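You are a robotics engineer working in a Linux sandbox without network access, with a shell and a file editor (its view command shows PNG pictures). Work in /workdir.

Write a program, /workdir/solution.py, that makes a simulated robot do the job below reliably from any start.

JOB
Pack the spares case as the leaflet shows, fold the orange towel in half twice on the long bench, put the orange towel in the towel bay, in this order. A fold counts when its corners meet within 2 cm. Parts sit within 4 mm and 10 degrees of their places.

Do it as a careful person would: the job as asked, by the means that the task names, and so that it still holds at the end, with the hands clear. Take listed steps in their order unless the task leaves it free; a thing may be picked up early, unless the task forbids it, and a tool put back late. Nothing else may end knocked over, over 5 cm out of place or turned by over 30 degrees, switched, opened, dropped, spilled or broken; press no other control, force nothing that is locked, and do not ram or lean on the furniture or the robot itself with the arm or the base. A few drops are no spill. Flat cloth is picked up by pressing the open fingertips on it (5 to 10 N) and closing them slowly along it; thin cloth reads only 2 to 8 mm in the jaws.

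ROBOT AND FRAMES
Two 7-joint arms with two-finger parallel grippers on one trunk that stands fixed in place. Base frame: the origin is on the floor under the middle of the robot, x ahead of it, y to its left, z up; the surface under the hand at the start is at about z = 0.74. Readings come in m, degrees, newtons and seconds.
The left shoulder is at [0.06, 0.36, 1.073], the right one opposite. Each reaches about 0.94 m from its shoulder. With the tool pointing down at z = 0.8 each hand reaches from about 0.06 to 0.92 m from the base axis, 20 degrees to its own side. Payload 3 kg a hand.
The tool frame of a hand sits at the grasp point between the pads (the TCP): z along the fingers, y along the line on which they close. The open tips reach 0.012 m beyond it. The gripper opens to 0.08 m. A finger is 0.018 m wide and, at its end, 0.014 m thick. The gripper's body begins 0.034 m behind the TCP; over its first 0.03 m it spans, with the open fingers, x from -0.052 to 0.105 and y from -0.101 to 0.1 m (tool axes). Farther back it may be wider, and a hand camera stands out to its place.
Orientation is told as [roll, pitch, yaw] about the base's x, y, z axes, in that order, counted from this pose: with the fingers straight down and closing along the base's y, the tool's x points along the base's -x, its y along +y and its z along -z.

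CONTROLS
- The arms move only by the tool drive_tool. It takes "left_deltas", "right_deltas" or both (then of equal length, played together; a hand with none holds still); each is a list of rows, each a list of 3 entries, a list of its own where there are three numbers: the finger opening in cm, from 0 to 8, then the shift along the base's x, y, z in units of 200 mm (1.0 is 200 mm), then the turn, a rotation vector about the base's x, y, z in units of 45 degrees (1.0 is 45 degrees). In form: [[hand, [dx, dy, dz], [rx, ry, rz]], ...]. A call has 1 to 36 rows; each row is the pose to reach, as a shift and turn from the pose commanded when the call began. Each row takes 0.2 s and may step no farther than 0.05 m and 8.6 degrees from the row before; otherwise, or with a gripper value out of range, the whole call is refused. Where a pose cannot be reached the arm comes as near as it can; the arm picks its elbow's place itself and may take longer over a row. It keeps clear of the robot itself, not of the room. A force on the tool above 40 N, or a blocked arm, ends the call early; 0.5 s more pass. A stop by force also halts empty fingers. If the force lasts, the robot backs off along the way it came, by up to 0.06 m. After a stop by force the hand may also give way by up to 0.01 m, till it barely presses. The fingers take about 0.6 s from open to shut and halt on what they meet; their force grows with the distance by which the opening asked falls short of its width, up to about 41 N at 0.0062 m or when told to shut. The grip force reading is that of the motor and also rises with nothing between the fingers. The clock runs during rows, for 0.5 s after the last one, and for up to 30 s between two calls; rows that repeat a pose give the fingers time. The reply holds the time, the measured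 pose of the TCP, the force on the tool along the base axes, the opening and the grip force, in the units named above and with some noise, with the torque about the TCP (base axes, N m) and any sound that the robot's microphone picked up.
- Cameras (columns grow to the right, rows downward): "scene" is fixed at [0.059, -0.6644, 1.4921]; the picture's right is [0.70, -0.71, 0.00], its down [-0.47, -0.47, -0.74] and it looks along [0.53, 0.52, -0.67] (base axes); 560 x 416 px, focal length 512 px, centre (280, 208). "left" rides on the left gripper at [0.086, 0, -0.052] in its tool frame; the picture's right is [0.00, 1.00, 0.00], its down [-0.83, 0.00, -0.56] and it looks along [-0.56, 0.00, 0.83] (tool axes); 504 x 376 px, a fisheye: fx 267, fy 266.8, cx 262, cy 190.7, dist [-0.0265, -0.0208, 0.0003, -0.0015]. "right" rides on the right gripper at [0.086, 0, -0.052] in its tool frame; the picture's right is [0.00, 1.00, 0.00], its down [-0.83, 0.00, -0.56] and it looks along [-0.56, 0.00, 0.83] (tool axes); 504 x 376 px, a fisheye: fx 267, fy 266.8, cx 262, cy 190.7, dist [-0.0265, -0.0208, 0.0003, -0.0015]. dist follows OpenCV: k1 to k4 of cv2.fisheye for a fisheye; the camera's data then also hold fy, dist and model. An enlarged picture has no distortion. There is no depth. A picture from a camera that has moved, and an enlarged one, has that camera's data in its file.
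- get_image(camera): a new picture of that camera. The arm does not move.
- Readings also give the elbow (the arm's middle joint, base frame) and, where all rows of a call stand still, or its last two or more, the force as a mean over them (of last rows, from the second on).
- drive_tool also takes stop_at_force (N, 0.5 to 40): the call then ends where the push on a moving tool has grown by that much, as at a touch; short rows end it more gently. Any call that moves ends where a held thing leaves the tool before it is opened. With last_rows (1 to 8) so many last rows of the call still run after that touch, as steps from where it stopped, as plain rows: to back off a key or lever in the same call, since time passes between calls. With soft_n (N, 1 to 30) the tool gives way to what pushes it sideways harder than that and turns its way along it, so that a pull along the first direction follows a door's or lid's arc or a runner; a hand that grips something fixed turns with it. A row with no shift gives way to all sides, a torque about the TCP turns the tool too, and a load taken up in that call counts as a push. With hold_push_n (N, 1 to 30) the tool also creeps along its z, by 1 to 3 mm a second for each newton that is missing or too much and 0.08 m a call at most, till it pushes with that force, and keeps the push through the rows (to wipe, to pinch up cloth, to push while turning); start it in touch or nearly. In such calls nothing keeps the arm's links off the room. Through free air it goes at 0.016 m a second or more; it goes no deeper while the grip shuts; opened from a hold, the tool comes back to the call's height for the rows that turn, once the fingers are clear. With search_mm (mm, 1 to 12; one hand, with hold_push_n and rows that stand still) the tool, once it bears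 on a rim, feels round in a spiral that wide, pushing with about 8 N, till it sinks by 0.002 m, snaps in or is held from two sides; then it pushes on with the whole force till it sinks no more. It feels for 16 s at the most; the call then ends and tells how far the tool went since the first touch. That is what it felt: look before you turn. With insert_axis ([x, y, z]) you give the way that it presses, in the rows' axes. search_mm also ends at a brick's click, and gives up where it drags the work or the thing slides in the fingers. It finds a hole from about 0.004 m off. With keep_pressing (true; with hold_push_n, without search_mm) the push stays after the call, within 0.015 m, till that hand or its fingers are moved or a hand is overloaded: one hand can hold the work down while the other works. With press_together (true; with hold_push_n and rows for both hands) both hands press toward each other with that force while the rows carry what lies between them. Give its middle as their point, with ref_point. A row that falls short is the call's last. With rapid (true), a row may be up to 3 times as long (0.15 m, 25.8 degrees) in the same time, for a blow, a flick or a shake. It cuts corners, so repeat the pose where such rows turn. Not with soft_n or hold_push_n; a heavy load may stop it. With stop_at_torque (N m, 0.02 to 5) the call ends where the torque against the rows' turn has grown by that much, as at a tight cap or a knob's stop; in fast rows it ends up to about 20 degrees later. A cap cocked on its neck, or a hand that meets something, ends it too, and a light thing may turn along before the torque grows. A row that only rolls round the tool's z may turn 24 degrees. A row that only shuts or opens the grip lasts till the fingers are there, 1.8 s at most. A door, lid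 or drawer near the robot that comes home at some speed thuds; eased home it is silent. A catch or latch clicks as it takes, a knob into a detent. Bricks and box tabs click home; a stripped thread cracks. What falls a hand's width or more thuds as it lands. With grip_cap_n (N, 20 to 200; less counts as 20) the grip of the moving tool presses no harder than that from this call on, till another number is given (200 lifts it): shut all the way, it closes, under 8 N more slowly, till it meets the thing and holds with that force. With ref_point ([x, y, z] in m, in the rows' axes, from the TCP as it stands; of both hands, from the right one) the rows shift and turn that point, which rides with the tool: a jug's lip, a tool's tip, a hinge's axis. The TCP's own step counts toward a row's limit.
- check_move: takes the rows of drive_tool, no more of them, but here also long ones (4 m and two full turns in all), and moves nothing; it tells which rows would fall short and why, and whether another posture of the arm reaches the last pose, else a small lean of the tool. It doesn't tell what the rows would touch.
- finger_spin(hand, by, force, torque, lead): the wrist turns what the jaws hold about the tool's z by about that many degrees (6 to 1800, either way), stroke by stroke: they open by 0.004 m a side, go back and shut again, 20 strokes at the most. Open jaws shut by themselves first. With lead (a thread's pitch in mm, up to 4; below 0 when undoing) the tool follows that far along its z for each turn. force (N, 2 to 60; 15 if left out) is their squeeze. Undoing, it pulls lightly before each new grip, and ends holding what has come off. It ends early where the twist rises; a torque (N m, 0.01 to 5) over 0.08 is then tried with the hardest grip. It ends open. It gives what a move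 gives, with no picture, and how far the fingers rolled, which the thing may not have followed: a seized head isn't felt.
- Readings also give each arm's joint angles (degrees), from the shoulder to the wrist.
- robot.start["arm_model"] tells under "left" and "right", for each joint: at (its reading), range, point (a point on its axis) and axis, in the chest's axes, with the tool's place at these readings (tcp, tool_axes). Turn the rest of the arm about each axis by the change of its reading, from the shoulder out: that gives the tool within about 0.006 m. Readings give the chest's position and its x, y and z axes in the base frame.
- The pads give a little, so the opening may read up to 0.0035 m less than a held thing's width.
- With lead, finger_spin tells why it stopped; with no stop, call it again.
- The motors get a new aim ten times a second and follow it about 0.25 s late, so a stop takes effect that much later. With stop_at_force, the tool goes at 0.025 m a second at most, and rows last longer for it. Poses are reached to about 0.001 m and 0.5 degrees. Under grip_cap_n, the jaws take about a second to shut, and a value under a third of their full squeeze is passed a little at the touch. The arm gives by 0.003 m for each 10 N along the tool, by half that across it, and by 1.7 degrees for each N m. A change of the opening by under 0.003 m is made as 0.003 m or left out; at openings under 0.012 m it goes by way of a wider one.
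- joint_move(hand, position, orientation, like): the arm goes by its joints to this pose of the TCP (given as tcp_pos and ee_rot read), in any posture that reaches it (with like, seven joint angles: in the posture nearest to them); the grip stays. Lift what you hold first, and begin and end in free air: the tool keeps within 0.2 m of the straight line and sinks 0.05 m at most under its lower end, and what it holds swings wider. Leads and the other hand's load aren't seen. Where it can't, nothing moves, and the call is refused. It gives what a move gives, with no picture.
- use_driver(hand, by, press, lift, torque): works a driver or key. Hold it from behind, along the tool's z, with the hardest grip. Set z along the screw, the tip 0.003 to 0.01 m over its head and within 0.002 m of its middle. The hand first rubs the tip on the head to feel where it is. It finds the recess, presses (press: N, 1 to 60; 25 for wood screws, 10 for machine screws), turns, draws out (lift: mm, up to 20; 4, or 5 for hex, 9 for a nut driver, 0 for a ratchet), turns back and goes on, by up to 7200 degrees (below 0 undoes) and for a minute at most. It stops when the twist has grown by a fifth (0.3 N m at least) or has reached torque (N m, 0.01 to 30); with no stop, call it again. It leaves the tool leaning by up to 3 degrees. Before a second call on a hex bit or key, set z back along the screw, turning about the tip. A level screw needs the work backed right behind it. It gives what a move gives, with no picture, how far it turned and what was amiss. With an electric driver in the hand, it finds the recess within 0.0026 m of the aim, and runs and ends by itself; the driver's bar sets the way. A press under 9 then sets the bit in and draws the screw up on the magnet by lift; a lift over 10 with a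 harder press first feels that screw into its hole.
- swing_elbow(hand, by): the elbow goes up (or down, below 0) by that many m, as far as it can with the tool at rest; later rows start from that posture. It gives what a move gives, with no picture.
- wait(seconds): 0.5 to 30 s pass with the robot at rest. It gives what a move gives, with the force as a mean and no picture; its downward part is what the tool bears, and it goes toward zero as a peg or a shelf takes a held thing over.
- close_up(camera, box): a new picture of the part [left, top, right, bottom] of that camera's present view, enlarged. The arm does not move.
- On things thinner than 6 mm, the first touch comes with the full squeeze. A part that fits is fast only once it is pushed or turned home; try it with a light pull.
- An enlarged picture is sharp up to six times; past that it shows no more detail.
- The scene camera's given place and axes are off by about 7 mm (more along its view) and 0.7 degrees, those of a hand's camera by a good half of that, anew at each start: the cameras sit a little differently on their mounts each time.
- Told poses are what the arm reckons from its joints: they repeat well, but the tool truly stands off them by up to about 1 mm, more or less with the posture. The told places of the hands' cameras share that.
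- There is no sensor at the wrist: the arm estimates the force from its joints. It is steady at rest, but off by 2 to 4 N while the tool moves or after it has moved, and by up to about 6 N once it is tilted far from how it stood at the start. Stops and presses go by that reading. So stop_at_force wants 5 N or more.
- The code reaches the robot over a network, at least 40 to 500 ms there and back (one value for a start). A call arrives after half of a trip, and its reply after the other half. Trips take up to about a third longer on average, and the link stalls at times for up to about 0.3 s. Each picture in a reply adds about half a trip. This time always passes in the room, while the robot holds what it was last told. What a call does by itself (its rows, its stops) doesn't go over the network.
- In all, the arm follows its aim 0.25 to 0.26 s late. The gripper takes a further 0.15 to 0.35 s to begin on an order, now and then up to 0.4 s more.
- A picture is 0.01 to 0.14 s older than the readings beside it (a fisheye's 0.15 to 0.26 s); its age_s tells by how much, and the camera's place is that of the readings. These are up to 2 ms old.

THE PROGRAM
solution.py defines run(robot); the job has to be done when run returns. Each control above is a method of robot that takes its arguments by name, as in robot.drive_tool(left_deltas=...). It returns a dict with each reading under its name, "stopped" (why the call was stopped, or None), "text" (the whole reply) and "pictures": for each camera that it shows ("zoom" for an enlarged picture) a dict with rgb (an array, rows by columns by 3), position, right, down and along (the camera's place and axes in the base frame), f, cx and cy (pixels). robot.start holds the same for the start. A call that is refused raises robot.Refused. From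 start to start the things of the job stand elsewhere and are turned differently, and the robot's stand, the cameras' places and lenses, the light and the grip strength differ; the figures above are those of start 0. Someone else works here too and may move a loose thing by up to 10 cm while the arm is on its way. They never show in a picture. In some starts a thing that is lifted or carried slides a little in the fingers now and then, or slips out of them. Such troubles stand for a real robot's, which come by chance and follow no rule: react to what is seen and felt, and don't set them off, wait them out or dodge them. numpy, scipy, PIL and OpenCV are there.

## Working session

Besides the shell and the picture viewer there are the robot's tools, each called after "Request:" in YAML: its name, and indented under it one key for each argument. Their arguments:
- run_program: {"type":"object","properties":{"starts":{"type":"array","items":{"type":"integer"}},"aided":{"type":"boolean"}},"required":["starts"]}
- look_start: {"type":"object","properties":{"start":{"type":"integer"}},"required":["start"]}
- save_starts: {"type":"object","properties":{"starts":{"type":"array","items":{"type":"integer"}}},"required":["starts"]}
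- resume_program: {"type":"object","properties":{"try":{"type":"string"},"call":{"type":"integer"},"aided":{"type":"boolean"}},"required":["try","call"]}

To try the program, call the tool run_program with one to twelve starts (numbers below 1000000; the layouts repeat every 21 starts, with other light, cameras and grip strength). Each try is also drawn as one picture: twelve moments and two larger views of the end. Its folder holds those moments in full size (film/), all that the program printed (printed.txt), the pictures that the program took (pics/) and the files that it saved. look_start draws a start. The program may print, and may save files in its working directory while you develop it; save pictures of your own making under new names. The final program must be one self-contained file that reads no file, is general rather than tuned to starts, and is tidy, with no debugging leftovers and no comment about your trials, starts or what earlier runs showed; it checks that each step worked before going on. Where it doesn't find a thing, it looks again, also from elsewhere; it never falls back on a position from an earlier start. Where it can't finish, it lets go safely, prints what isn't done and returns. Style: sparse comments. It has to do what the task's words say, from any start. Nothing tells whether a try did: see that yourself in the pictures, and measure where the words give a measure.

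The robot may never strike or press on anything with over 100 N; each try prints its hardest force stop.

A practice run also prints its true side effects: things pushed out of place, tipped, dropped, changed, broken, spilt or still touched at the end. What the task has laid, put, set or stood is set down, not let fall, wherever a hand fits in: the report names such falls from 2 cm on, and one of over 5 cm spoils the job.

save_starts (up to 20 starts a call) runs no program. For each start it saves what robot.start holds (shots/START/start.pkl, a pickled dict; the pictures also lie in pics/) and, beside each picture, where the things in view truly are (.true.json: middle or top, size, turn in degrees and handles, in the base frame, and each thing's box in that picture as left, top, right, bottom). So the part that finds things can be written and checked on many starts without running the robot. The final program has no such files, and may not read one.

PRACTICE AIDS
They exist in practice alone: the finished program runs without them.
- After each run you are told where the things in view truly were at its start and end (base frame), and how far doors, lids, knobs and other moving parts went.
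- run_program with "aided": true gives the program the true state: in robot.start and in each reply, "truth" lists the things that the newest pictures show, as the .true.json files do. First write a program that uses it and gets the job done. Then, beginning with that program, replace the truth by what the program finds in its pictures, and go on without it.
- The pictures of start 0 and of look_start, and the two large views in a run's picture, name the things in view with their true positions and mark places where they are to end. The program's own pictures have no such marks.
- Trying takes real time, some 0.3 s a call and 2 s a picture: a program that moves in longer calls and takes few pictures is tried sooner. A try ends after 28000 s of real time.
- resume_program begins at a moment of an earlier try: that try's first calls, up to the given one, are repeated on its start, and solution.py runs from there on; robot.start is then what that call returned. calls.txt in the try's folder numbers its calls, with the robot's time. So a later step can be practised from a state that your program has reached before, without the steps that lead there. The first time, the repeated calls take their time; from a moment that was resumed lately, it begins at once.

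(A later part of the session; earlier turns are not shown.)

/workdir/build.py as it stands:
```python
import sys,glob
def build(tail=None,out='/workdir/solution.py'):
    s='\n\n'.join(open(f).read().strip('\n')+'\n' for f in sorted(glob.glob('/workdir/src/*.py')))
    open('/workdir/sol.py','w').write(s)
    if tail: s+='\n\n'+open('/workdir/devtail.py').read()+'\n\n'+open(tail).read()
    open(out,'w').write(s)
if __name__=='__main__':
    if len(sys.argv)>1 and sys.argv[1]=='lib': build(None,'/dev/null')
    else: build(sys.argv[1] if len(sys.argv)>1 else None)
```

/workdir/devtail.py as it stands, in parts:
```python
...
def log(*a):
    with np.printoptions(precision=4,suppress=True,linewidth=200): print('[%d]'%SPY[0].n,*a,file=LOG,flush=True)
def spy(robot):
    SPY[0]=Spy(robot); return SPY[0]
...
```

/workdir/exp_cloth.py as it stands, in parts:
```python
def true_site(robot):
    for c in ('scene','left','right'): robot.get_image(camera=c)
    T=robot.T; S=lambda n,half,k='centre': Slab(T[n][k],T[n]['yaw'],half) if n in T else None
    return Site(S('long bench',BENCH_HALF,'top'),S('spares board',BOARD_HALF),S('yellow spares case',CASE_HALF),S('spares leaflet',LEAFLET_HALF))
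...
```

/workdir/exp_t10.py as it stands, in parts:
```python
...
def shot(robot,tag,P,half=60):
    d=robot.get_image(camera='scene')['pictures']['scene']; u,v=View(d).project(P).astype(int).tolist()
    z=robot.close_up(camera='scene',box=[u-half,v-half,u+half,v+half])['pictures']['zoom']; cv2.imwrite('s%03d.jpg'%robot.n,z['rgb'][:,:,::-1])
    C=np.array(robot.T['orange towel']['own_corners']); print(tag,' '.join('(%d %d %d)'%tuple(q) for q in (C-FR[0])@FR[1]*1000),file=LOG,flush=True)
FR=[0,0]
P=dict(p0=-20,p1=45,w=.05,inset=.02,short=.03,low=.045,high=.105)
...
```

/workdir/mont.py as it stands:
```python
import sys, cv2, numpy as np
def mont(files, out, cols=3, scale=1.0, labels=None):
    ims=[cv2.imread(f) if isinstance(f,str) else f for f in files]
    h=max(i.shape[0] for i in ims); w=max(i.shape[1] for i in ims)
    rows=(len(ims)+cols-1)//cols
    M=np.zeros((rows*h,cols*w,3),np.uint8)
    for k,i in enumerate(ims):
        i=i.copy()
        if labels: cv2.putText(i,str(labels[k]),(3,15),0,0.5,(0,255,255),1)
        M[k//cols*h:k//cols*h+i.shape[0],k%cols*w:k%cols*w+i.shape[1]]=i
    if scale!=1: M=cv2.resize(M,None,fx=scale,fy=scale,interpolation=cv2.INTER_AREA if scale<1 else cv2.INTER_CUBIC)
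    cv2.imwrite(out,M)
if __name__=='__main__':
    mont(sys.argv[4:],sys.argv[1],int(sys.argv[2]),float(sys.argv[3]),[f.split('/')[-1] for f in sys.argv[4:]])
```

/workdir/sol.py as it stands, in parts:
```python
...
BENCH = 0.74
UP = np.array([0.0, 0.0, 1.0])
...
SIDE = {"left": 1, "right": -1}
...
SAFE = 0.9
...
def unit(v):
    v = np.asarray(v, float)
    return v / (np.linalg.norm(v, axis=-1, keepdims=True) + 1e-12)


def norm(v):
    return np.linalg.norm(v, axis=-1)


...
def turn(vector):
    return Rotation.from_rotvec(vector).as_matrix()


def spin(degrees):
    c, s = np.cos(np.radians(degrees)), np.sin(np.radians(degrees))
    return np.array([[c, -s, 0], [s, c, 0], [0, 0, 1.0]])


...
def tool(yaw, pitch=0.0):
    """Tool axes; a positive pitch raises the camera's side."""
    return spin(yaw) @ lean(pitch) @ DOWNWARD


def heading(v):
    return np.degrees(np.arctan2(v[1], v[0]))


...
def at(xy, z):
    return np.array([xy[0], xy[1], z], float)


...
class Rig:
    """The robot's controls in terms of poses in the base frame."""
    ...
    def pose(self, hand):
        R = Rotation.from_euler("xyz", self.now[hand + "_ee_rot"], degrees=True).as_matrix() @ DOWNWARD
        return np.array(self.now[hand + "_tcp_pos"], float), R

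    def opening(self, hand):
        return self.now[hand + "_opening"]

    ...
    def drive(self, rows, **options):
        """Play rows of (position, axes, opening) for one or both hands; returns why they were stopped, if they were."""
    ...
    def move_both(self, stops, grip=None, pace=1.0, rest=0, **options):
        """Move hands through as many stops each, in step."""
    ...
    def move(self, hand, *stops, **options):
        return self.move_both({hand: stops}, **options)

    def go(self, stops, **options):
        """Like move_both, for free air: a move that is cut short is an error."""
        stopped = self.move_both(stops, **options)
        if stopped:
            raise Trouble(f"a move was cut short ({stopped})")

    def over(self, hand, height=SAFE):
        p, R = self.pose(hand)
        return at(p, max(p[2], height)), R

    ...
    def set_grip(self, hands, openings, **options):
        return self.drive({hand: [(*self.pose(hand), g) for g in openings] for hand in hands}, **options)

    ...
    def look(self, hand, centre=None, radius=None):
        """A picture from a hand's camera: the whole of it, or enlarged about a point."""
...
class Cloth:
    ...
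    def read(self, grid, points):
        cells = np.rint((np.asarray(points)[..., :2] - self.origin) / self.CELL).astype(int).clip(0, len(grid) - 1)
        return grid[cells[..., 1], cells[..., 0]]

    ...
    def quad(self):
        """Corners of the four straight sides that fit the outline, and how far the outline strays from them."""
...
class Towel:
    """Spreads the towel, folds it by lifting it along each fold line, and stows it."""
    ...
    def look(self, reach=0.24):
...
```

Request:
resume_program:
  try: "021_start9"
  call: 70
  aided: true

```text
start 9: the program ran to its end; ended at 268 s after 33 calls; force stops 0; side effects: none; picture: runs/024_start9/film.png
truly, at the start (base frame, m): yellow spares case middle [0.558, -0.391, 0.755], turned 151.0 degrees; green grease pot middle [0.566, 0.243, 0.764], turned -78.0 degrees; orange seal pot middle [0.381, 0.262, 0.768], turned 109.0 degrees; blue line spool middle [0.468, 0.208, 0.758], turned 162.0 degrees; teal defog bottle middle [0.602, 0.368, 0.782], turned -58.0 degrees; marker beacon middle [0.501, 0.358, 0.779], turned -4.0 degrees; black valve stopper middle [0.367, 0.369, 0.763], turned -6.0 degrees; brass valve insert middle [0.429, 0.359, 0.76], turned 31.0 degrees; pink mouthpiece middle [0.636, 0.189, 0.751], turned -3.0 degrees; purple torch battery middle [0.614, 0.323, 0.78], turned -50.0 degrees; inflator nipple middle [0.319, 0.325, 0.748], turned 18.0 degrees; orange towel middle [0.592, 0.026, 0.762], its own corners [[0.563, -0.016, 0.743], [0.512, 0.073, 0.743], [0.547, 0.085, 0.785], [0.673, -0.084, 0.743]], 29% lying open; long bench top [0.699, -0.54, 0.74], turned -90.0 degrees; towel bay top [0.519, -0.463, 0.745], turned 151.0 degrees; spares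 board middle [0.498, 0.3, 0.748], turned -90.0 degrees
truly, at the end (base frame, m): yellow spares case middle [0.558, -0.391, 0.755], turned 151.0 degrees; green grease pot middle [0.566, 0.243, 0.764], turned -78.0 degrees; orange seal pot middle [0.381, 0.262, 0.768], turned 109.0 degrees; blue line spool middle [0.468, 0.208, 0.758], turned 162.0 degrees; teal defog bottle middle [0.602, 0.368, 0.782], turned -58.0 degrees; marker beacon middle [0.501, 0.358, 0.779], turned -4.0 degrees; black valve stopper middle [0.367, 0.369, 0.763], turned -6.0 degrees; brass valve insert middle [0.429, 0.359, 0.76], turned 31.0 degrees; pink mouthpiece middle [0.636, 0.189, 0.751], turned -3.0 degrees; purple torch battery middle [0.614, 0.323, 0.78], turned -50.0 degrees; inflator nipple middle [0.319, 0.325, 0.748], turned 18.0 degrees; orange towel middle [0.62, -0.051, 0.758], its own corners [[0.639, -0.017, 0.785], [0.717, -0.075, 0.783], [0.709, -0.046, 0.749], [0.702, -0.054, 0.743]], 24% lying open; long bench top [0.699, -0.54, 0.74], turned -90.0 degrees; towel bay top [0.519, -0.463, 0.745], turned 151.0 degrees; spares leaflet middle [0.938, -0.09, 0.873], turned -83.0 degrees; spares board middle [0.498, 0.3, 0.748], turned -90.0 degrees
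```

```bash
cd /workdir; grep -v "look\|quad" runs/024_start9/log.txt | cut -c1-200; python3 mont.py tmp/m.png 3 0.75 runs/024_start9/s0*.jpg
```

```text
before (-278 48 3) (-279 60 15) (-3 62 12) (-2 51 3)
[18] pinch {'right': [0.483, 0.091, 0.757]} True [0.0089]
[19] None
0 (-227 16 53) (-218 26 52) (-8 63 12) (-8 53 3)
[22] None
2 (-140 15 69) (-132 27 66) (-8 63 12) (-7 53 3)
[25] None
4 (-76 25 41) (-66 35 37) (-8 63 13) (-6 53 3)
open (-78 36 44) (-57 54 41) (-7 63 9) (-6 53 3)
end (-77 34 45) (18 48 43) (-7 63 9) (-6 53 3)
```

View /workdir/tmp/m.png

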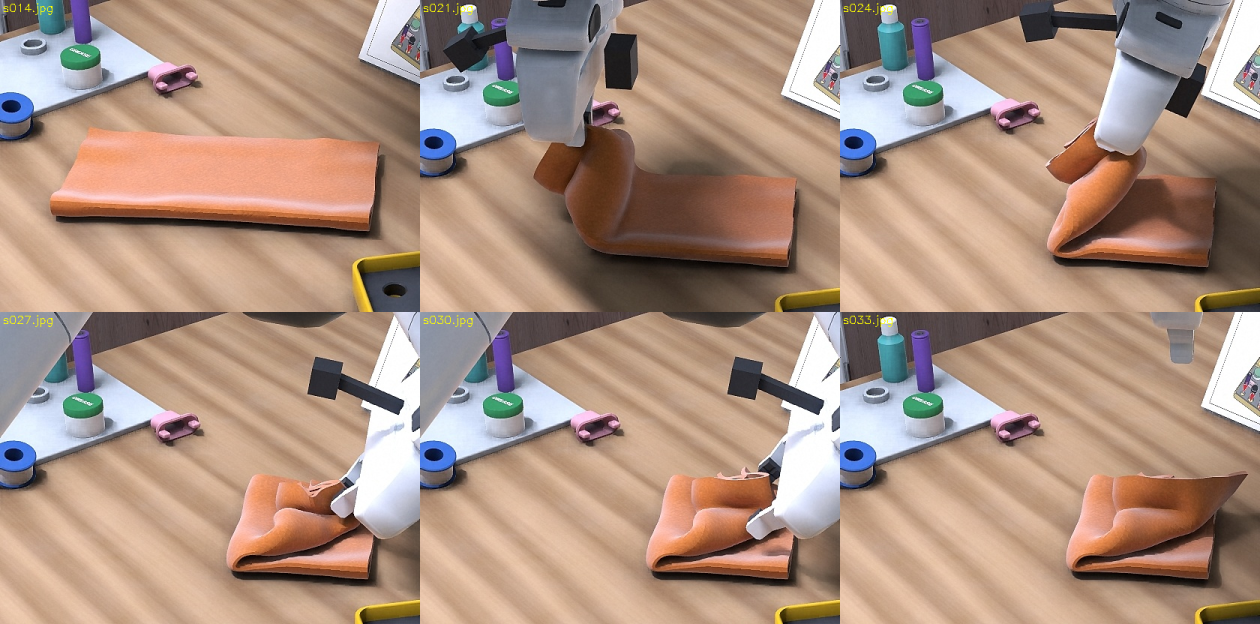

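```bash
cd /workdir; python3 - <<'E'
s=open('exp_t10.py').read()
s=s[:s.index("P=dict")]+'''P=dict(r0=0,r1=25,w=.05,inset=.026,short=.015,low=.045,high=.105,comp=.5)
def run(robot):
    robot=spy(robot); rig=Rig(robot); site=true_site(robot)
    tw=Towel(rig,site,np.array(robot.T['orange towel']['centre']))
    cloth=tw.look(.2); q,_=cloth.quad(); m=(q+np.roll(q,-1,0))/2
    a,b=max([m[::2],m[1::2]],key=lambda p: norm(p[0]-p[1]))
    if a[1]<b[1]: a,b=b,a
    f=unit(b-a); yaw=heading(f); FR[:]=b,spin(yaw); shot(robot,'before',cloth.centre)
    side=np.cross(UP,f); side*=np.sign(side[1]); half=min(norm(m[0]-m[2]),norm(m[1]-m[3]))/2-.022; w=P['w']
    def poses(c,roll): return {h:(c+SIDE[h]*half*side,turn(np.radians(roll)*np.cross(UP,f))@tool(heading(-SIDE[h]*side),-12)) for h in SIDE}
    start=poses(at(a+P['inset']*f,BENCH+.018),P['r0'])
    rig.go({h:[rig.over(h),(at(p,SAFE),R),(p+.03*UP,R)] for h,(p,R) in start.items()},grip=w)
    for h,(p,R) in start.items(): rig.move(h,(p-.01*UP,R),stop_at_force=6,pace=.3)
    G=[w]*3+list(np.arange(w,0,-.005))+[0]*3; S=np.minimum(w-np.array(G[:1]+G[:-1]),w-.01)*P['comp']
    log(rig.drive({h:[(rig.pose(h)[0]+s*f,start[h][1],g) for g,s in zip(G,S)] for h in SIDE},hold_push_n=9),[rig.opening(h) for h in SIDE])
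    shot(robot,'pinched',cloth.centre+.04*UP)
    e=at(b-P['short']*f,BENCH+P['low']); s=(rig.pose('left')[0]+rig.pose('right')[0])/2; stops=[]
    for t in np.linspace(0,1,7)[1:]:
        u=(1-np.cos(np.pi*t))/2*.6+.4*t; x=s+u*(e-s); x[2]+=(BENCH+P['high']-(s[2]+e[2])/2)*np.sin(np.pi*t)
        stops.append(poses(x,P['r0']+t*(P['r1']-P['r0'])))
    for k in (0,3):
        log(rig.move_both({h:[x[h] for x in stops[k:k+3]] for h in SIDE},rest=1)); shot(robot,k,cloth.centre+.04*UP)
    rig.set_grip(SIDE,list(np.linspace(.012,.06,6))+[.06]*2); shot(robot,'open',cloth.centre+.04*UP)
    rig.move_both({h:[(p+.03*f+.06*UP,R),(p+.03*f+.16*UP,R)] for h,(p,R) in stops[-1].items()}); shot(robot,'end',cloth.centre+.04*UP)
'''
open('exp_t11.py','w').write(s)
E
python3 build.py exp_t11.py; cat > tmp/r.sh <<'E'
d=$(ls -d /workdir/runs/0* | tail -1); grep -v "look\|quad" $d/log.txt | cut -c1-200; cd /workdir; python3 mont.py tmp/m.png 3 0.75 $d/s0*.jpg
E
```

```text
(no output)
```

Request:
resume_program:
  try: "021_start9"
  call: 70
  aided: true

```text
start 9: the program ran to its end; ended at 262 s after 32 calls; force stops 0; side effects: none; picture: runs/025_start9/film.png
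truly, at the start (base frame, m): yellow spares case middle [0.558, -0.391, 0.755], turned 151.0 degrees; green grease pot middle [0.566, 0.243, 0.764], turned -78.0 degrees; orange seal pot middle [0.381, 0.262, 0.768], turned 109.0 degrees; blue line spool middle [0.468, 0.208, 0.758], turned 162.0 degrees; teal defog bottle middle [0.602, 0.368, 0.782], turned -58.0 degrees; marker beacon middle [0.501, 0.358, 0.779], turned -4.0 degrees; black valve stopper middle [0.367, 0.369, 0.763], turned -6.0 degrees; brass valve insert middle [0.429, 0.359, 0.76], turned 31.0 degrees; pink mouthpiece middle [0.636, 0.189, 0.751], turned -3.0 degrees; purple torch battery middle [0.614, 0.323, 0.78], turned -50.0 degrees; inflator nipple middle [0.319, 0.325, 0.748], turned 18.0 degrees; orange towel middle [0.592, 0.026, 0.762], its own corners [[0.563, -0.016, 0.743], [0.512, 0.073, 0.743], [0.547, 0.085, 0.785], [0.673, -0.084, 0.743]], 29% lying open; long bench top [0.699, -0.54, 0.74], turned -90.0 degrees; towel bay top [0.519, -0.463, 0.745], turned 151.0 degrees; spares board middle [0.498, 0.3, 0.748], turned -90.0 degrees
truly, at the end (base frame, m): yellow spares case middle [0.558, -0.391, 0.755], turned 151.0 degrees; green grease pot middle [0.566, 0.243, 0.764], turned -78.0 degrees; orange seal pot middle [0.381, 0.262, 0.768], turned 109.0 degrees; blue line spool middle [0.468, 0.208, 0.758], turned 162.0 degrees; teal defog bottle middle [0.602, 0.368, 0.782], turned -58.0 degrees; marker beacon middle [0.501, 0.358, 0.779], turned -4.0 degrees; black valve stopper middle [0.367, 0.369, 0.763], turned -6.0 degrees; brass valve insert middle [0.429, 0.359, 0.76], turned 31.0 degrees; pink mouthpiece middle [0.636, 0.189, 0.751], turned -3.0 degrees;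 purple torch battery middle [0.614, 0.323, 0.78], turned -50.0 degrees; inflator nipple middle [0.319, 0.325, 0.748], turned 18.0 degrees; orange towel middle [0.62, -0.058, 0.758], its own corners [[0.658, -0.022, 0.766], [0.662, -0.009, 0.77], [0.707, -0.047, 0.75], [0.701, -0.055, 0.743]], 22% lying open; long bench top [0.699, -0.54, 0.74], turned -90.0 degrees; towel bay top [0.519, -0.463, 0.745], turned 151.0 degrees; spares leaflet middle [0.938, -0.09, 0.873], turned -83.0 degrees; spares board middle [0.498, 0.3, 0.748], turned -90.0 degrees
```

```bash
sh /workdir/tmp/r.sh
```

```text
before (-278 48 3) (-279 60 15) (-3 62 12) (-2 51 3)
[18] None [0.0086, 0.01]
pinched (-234 46 1) (-235 59 3) (-8 60 12) (-8 50 3)
[21] None
0 (-128 46 82) (-128 60 85) (-8 61 12) (-7 50 3)
[24] out of reach
3 (-55 46 65) (-54 59 69) (-8 61 11) (-6 51 3)
open (-60 44 26) (-66 56 30) (-8 61 10) (-6 51 3)
end (-60 44 26) (-66 56 30) (-8 61 10) (-6 51 3)
```

View /workdir/tmp/m.png

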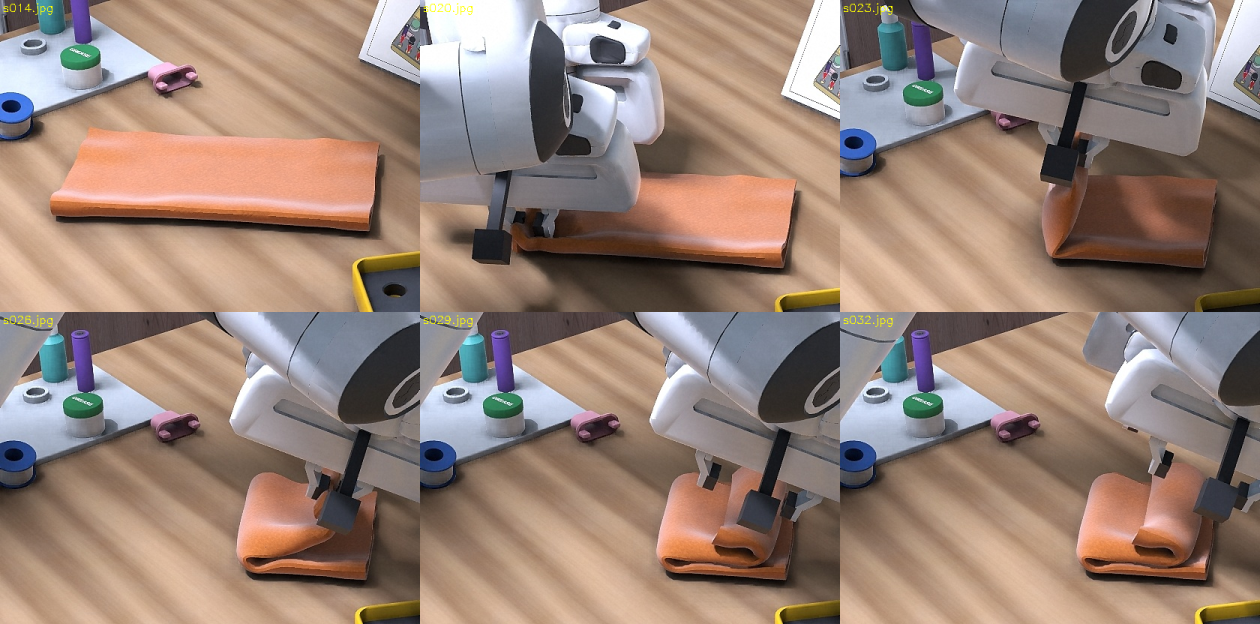

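```bash
cd /workdir; sed -i 's/^P=dict.*/P=dict(r0=-10,r1=30,w=.05,inset=.008,short=.012,low=.045,high=.105,comp=.5)/; s/if a\[1\]<b\[1\]/if a[1]>b[1]/' exp_t11.py; python3 build.py exp_t11.py
```

```text
(no output)
```

Request:
resume_program:
  try: "021_start9"
  call: 70
  aided: true

```text
start 9: the program crashed; ended at 239 s after 15 calls; force stops 0; side effects: none; picture: runs/026_start9/film.png
truly, at the start (base frame, m): yellow spares case middle [0.558, -0.391, 0.755], turned 151.0 degrees; green grease pot middle [0.566, 0.243, 0.764], turned -78.0 degrees; orange seal pot middle [0.381, 0.262, 0.768], turned 109.0 degrees; blue line spool middle [0.468, 0.208, 0.758], turned 162.0 degrees; teal defog bottle middle [0.602, 0.368, 0.782], turned -58.0 degrees; marker beacon middle [0.501, 0.358, 0.779], turned -4.0 degrees; black valve stopper middle [0.367, 0.369, 0.763], turned -6.0 degrees; brass valve insert middle [0.429, 0.359, 0.76], turned 31.0 degrees; pink mouthpiece middle [0.636, 0.189, 0.751], turned -3.0 degrees; purple torch battery middle [0.614, 0.323, 0.78], turned -50.0 degrees; inflator nipple middle [0.319, 0.325, 0.748], turned 18.0 degrees; orange towel middle [0.592, 0.026, 0.762], its own corners [[0.563, -0.016, 0.743], [0.512, 0.073, 0.743], [0.547, 0.085, 0.785], [0.673, -0.084, 0.743]], 29% lying open; long bench top [0.699, -0.54, 0.74], turned -90.0 degrees; towel bay top [0.519, -0.463, 0.745], turned 151.0 degrees; spares board middle [0.498, 0.3, 0.748], turned -90.0 degrees
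truly, at the end (base frame, m): yellow spares case middle [0.558, -0.391, 0.755], turned 151.0 degrees; green grease pot middle [0.566, 0.243, 0.764], turned -78.0 degrees; orange seal pot middle [0.381, 0.262, 0.768], turned 109.0 degrees; blue line spool middle [0.468, 0.208, 0.758], turned 162.0 degrees; teal defog bottle middle [0.602, 0.368, 0.782], turned -58.0 degrees; marker beacon middle [0.501, 0.358, 0.779], turned -4.0 degrees; black valve stopper middle [0.367, 0.369, 0.763], turned -6.0 degrees; brass valve insert middle [0.429, 0.359, 0.76], turned 31.0 degrees; pink mouthpiece middle [0.636, 0.189, 0.751], turned -3.0 degrees; purple torch battery middle [0.614, 0.323, 0.78], turned -50.0 degrees; inflator nipple middle [0.319, 0.325, 0.748], turned 18.0 degrees; orange towel middle [0.566, 0.0, 0.747], its own corners [[0.507, 0.136, 0.743], [0.515, 0.145, 0.755], [0.711, -0.05, 0.752], [0.704, -0.058, 0.743]], 53% lying open; long bench top [0.699, -0.54, 0.74], turned -90.0 degrees; towel bay top [0.519, -0.463, 0.745], turned 151.0 degrees; spares leaflet middle [0.938, -0.09, 0.873], turned -83.0 degrees; spares board middle [0.498, 0.3, 0.748], turned -90.0 degrees
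Traceback (most recent call last):
  File "solution.py", line 1247, in run
    rig.go({h:[rig.over(h),(at(p,SAFE),R),(p+.03*UP,R)] for h,(p,R) in start.items()},grip=w)
    ~~~~~~^^^^^^^^^^^^^^^^^^^^^^^^^^^^^^^^^^^^^^^^^^^^^^^^^^^^^^^^^^^^^^^^^^^^^^^^^^^^^^^^^^^
  File "solution.py", line 350, in go
    raise Trouble(f"a move was cut short ({stopped})")
<run_path>.Trouble: a move was cut short (out of reach)
```

```bash
sh /workdir/tmp/r.sh
```

```text
before (0 -48 3) (0 -60 15) (-276 -62 12) (-277 -51 3)
```

View /workdir/tmp/m.png

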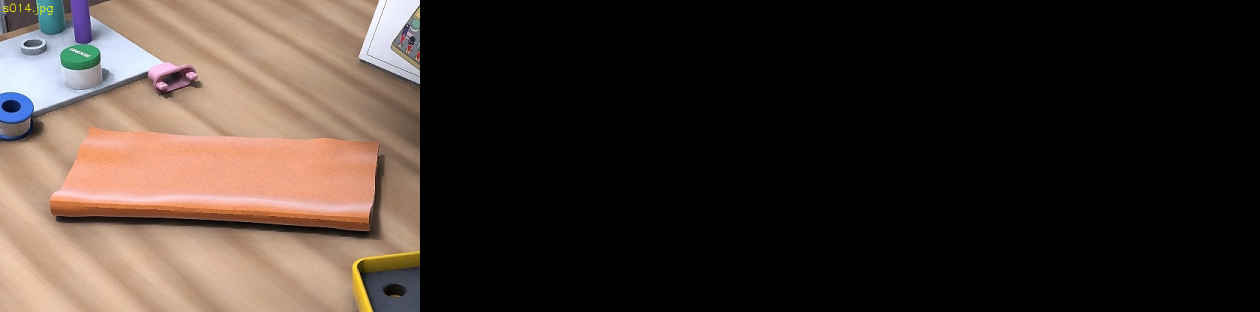

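```bash
cd /workdir; grep "out of reach" runs/026_start9/drive.txt | cut -c1-500; sed -i 's/^P=dict.*/P=dict(r0=5,r1=30,w=.05,inset=.008,short=.012,low=.045,high=.105,comp=.5)/; s/-SIDE\[h\]\*side),-12)/-SIDE[h]*side),-12 if h=="right" else -4)/; s/(at(p,SAFE),R),(p+.03/(at(p,.83),R),(p+.03/' exp_t11.py; python3 build.py exp_t11.py
```

```text
15 238.8 [('l', 18, [0.6954, -0.0573, 0.8121], [-10.0, -11.9, -133.3], [-0.8, -0.9, 0.7], 0.0502, 0.1, [25.2, 79.9, 21.2, 26.5, -11.4, 87.3, -101.1]), ('r', 18, [0.6299, -0.1239, 0.7889], [10.2, -11.9, 42.7], [0.4, 0.1, 1.0], 0.05, 0.0, [5.0, 37.0, 16.2, 115.9, 12.1, 22.4, -37.2])] {}  ['left hand out of reach, approached as far as the arm can: row 18 (row 18: the arm would meet the other arm; short by 0.023 m and 0.0 degrees)']
```

Request:
resume_program:
  try: "021_start9"
  call: 70
  aided: true

```text
start 9: the program ran to its end; ended at 271 s after 32 calls; force stops 0; side effects: none; picture: runs/027_start9/film.png
truly, at the start (base frame, m): yellow spares case middle [0.558, -0.391, 0.755], turned 151.0 degrees; green grease pot middle [0.566, 0.243, 0.764], turned -78.0 degrees; orange seal pot middle [0.381, 0.262, 0.768], turned 109.0 degrees; blue line spool middle [0.468, 0.208, 0.758], turned 162.0 degrees; teal defog bottle middle [0.602, 0.368, 0.782], turned -58.0 degrees; marker beacon middle [0.501, 0.358, 0.779], turned -4.0 degrees; black valve stopper middle [0.367, 0.369, 0.763], turned -6.0 degrees; brass valve insert middle [0.429, 0.359, 0.76], turned 31.0 degrees; pink mouthpiece middle [0.636, 0.189, 0.751], turned -3.0 degrees; purple torch battery middle [0.614, 0.323, 0.78], turned -50.0 degrees; inflator nipple middle [0.319, 0.325, 0.748], turned 18.0 degrees; orange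 towel middle [0.592, 0.026, 0.762], its own corners [[0.563, -0.016, 0.743], [0.512, 0.073, 0.743], [0.547, 0.085, 0.785], [0.673, -0.084, 0.743]], 29% lying open; long bench top [0.699, -0.54, 0.74], turned -90.0 degrees; towel bay top [0.519, -0.463, 0.745], turned 151.0 degrees; spares board middle [0.498, 0.3, 0.748], turned -90.0 degrees
truly, at the end (base frame, m): yellow spares case middle [0.558, -0.391, 0.755], turned 151.0 degrees; green grease pot middle [0.566, 0.243, 0.764], turned -78.0 degrees; orange seal pot middle [0.381, 0.262, 0.768], turned 109.0 degrees; blue line spool middle [0.465, 0.211, 0.759], turned 163.0 degrees; teal defog bottle middle [0.602, 0.368, 0.782], turned -58.0 degrees; marker beacon middle [0.501, 0.358, 0.779], turned -4.0 degrees; black valve stopper middle [0.367, 0.369, 0.763], turned -6.0 degrees; brass valve insert middle [0.429, 0.359, 0.76], turned 31.0 degrees; pink mouthpiece middle [0.636, 0.189, 0.751], turned -3.0 degrees; purple torch battery middle [0.614, 0.323, 0.78], turned -50.0 degrees; inflator nipple middle [0.319, 0.325, 0.748], turned 18.0 degrees; orange towel middle [0.514, 0.046, 0.754], its own corners [[0.514, 0.132, 0.743], [0.522, 0.142, 0.75], [0.493, 0.16, 0.743], [0.536, -0.035, 0.763]], 30% lying open; long bench top [0.699, -0.54, 0.74], turned -90.0 degrees; towel bay top [0.519, -0.463, 0.745], turned 151.0 degrees; spares board middle [0.498, 0.3, 0.748], turned -90.0 degrees
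```

```bash
sh /workdir/tmp/r.sh
```

```text
before (0 -48 3) (0 -60 15) (-276 -62 12) (-277 -51 3)
[18] None [0.0046, 0.0062]
pinched (-9 -49 3) (-8 -61 15) (-255 -61 14) (-276 -46 3)
[21] None
0 (-8 -49 3) (-7 -62 14) (-132 -61 94) (-218 38 3)
[24] None
3 (-8 -49 3) (-7 -63 10) (-13 -61 42) (-142 51 23)
open (-8 -50 3) (-7 -63 11) (15 -54 39) (-142 51 22)
end (-8 -50 3) (-7 -63 10) (25 -55 3) (-142 51 23)
```

View /workdir/tmp/m.png

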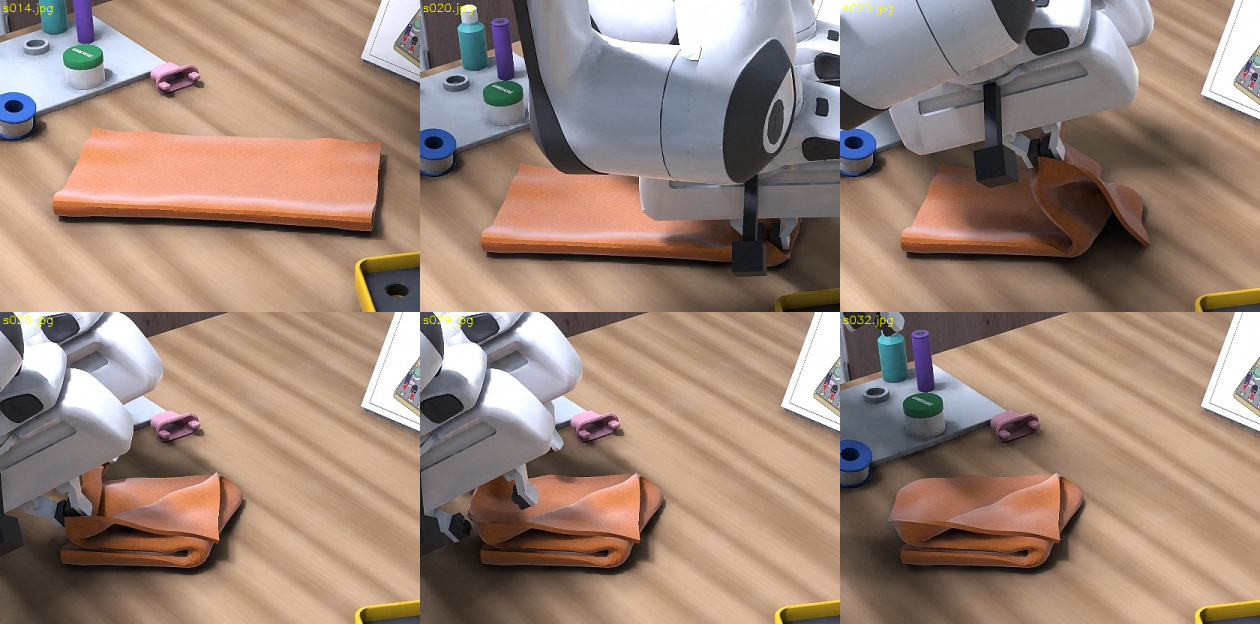

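```bash
cd /workdir; python3 - <<'E'
s=open('exp_t11.py').read()
import re
s=re.sub(r'P=dict.*','P=dict(r0=0,r1=5,w=.048,inset=.024,short=.055,low=.044,high=.105,comp=.5)',s)
s=s.replace('if a[1]>b[1]','if a[1]<b[1]').replace("/2-.022;","/2-.026;")
a=s.index("    rig.set_grip(SIDE,list(np.linspace(.012,.06"); 
s=s[:a]+'''    rig.drive({h:[(p+x*f,R,g) for x,g in zip([0,.002,.008,.014,.02,.026,.03,.03],[.014,.026,.038,.05,.06,.06,.06,.06])] for h,(p,R) in stops[-1].items()}); shot(robot,'open',cloth.centre+.04*UP)
    rig.move_both({h:[(p+.075*f,R),(p+.08*f+.04*UP,R)] for h,(p,R) in stops[-1].items()},pace=.3); shot(robot,'end',cloth.centre+.04*UP)
'''
open('exp_t11.py','w').write(s)
E
python3 build.py exp_t11.py
```

```text
(no output)
```

Request:
resume_program:
  try: "021_start9"
  call: 70
  aided: true

```text
start 9: the program ran to its end; ended at 257 s after 32 calls; force stops 0; side effects: spares towel is still touched; picture: runs/028_start9/film.png
truly, at the start (base frame, m): yellow spares case middle [0.558, -0.391, 0.755], turned 151.0 degrees; green grease pot middle [0.566, 0.243, 0.764], turned -78.0 degrees; orange seal pot middle [0.381, 0.262, 0.768], turned 109.0 degrees; blue line spool middle [0.468, 0.208, 0.758], turned 162.0 degrees; teal defog bottle middle [0.602, 0.368, 0.782], turned -58.0 degrees; marker beacon middle [0.501, 0.358, 0.779], turned -4.0 degrees; black valve stopper middle [0.367, 0.369, 0.763], turned -6.0 degrees; brass valve insert middle [0.429, 0.359, 0.76], turned 31.0 degrees; pink mouthpiece middle [0.636, 0.189, 0.751], turned -3.0 degrees; purple torch battery middle [0.614, 0.323, 0.78], turned -50.0 degrees; inflator nipple middle [0.319, 0.325, 0.748], turned 18.0 degrees; orange towel middle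 [0.592, 0.026, 0.762], its own corners [[0.563, -0.016, 0.743], [0.512, 0.073, 0.743], [0.547, 0.085, 0.785], [0.673, -0.084, 0.743]], 29% lying open; long bench top [0.699, -0.54, 0.74], turned -90.0 degrees; towel bay top [0.519, -0.463, 0.745], turned 151.0 degrees; spares board middle [0.498, 0.3, 0.748], turned -90.0 degrees
truly, at the end (base frame, m): yellow spares case middle [0.558, -0.391, 0.755], turned 151.0 degrees; green grease pot middle [0.566, 0.243, 0.764], turned -78.0 degrees; orange seal pot middle [0.381, 0.262, 0.768], turned 109.0 degrees; blue line spool middle [0.468, 0.208, 0.758], turned 162.0 degrees; teal defog bottle middle [0.602, 0.368, 0.782], turned -58.0 degrees; marker beacon middle [0.501, 0.358, 0.779], turned -4.0 degrees; black valve stopper middle [0.367, 0.369, 0.763], turned -6.0 degrees; brass valve insert middle [0.429, 0.359, 0.76], turned 31.0 degrees; pink mouthpiece middle [0.636, 0.189, 0.751], turned -3.0 degrees; purple torch battery middle [0.614, 0.323, 0.78], turned -50.0 degrees; inflator nipple middle [0.319, 0.325, 0.748], turned 18.0 degrees; orange towel middle [0.617, -0.055, 0.754], its own corners [[0.665, -0.037, 0.773], [0.724, -0.065, 0.755], [0.707, -0.048, 0.749], [0.7, -0.056, 0.743]], 29% lying open; long bench top [0.699, -0.54, 0.74], turned -90.0 degrees; towel bay top [0.519, -0.463, 0.745], turned 151.0 degrees; spares leaflet middle [0.938, -0.09, 0.873], turned -83.0 degrees; spares board middle [0.498, 0.3, 0.748], turned -90.0 degrees
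```

```bash
sh /workdir/tmp/r.sh
```

```text
before (-279 48 3) (-279 60 15) (-3 62 12) (-2 51 3)
[18] None [0.0073, 0.0116]
pinched (-259 43 2) (-261 54 4) (-8 60 12) (-7 49 3)
[21] None
0 (-167 36 65) (-171 44 77) (-8 60 12) (-7 49 3)
[24] None
3 (-80 39 26) (-82 45 31) (-7 61 10) (-6 50 3)
open (-60 40 24) (-59 53 28) (-7 61 9) (-6 50 3)
end (-44 38 33) (16 61 15) (-7 61 9) (-6 50 3)
```

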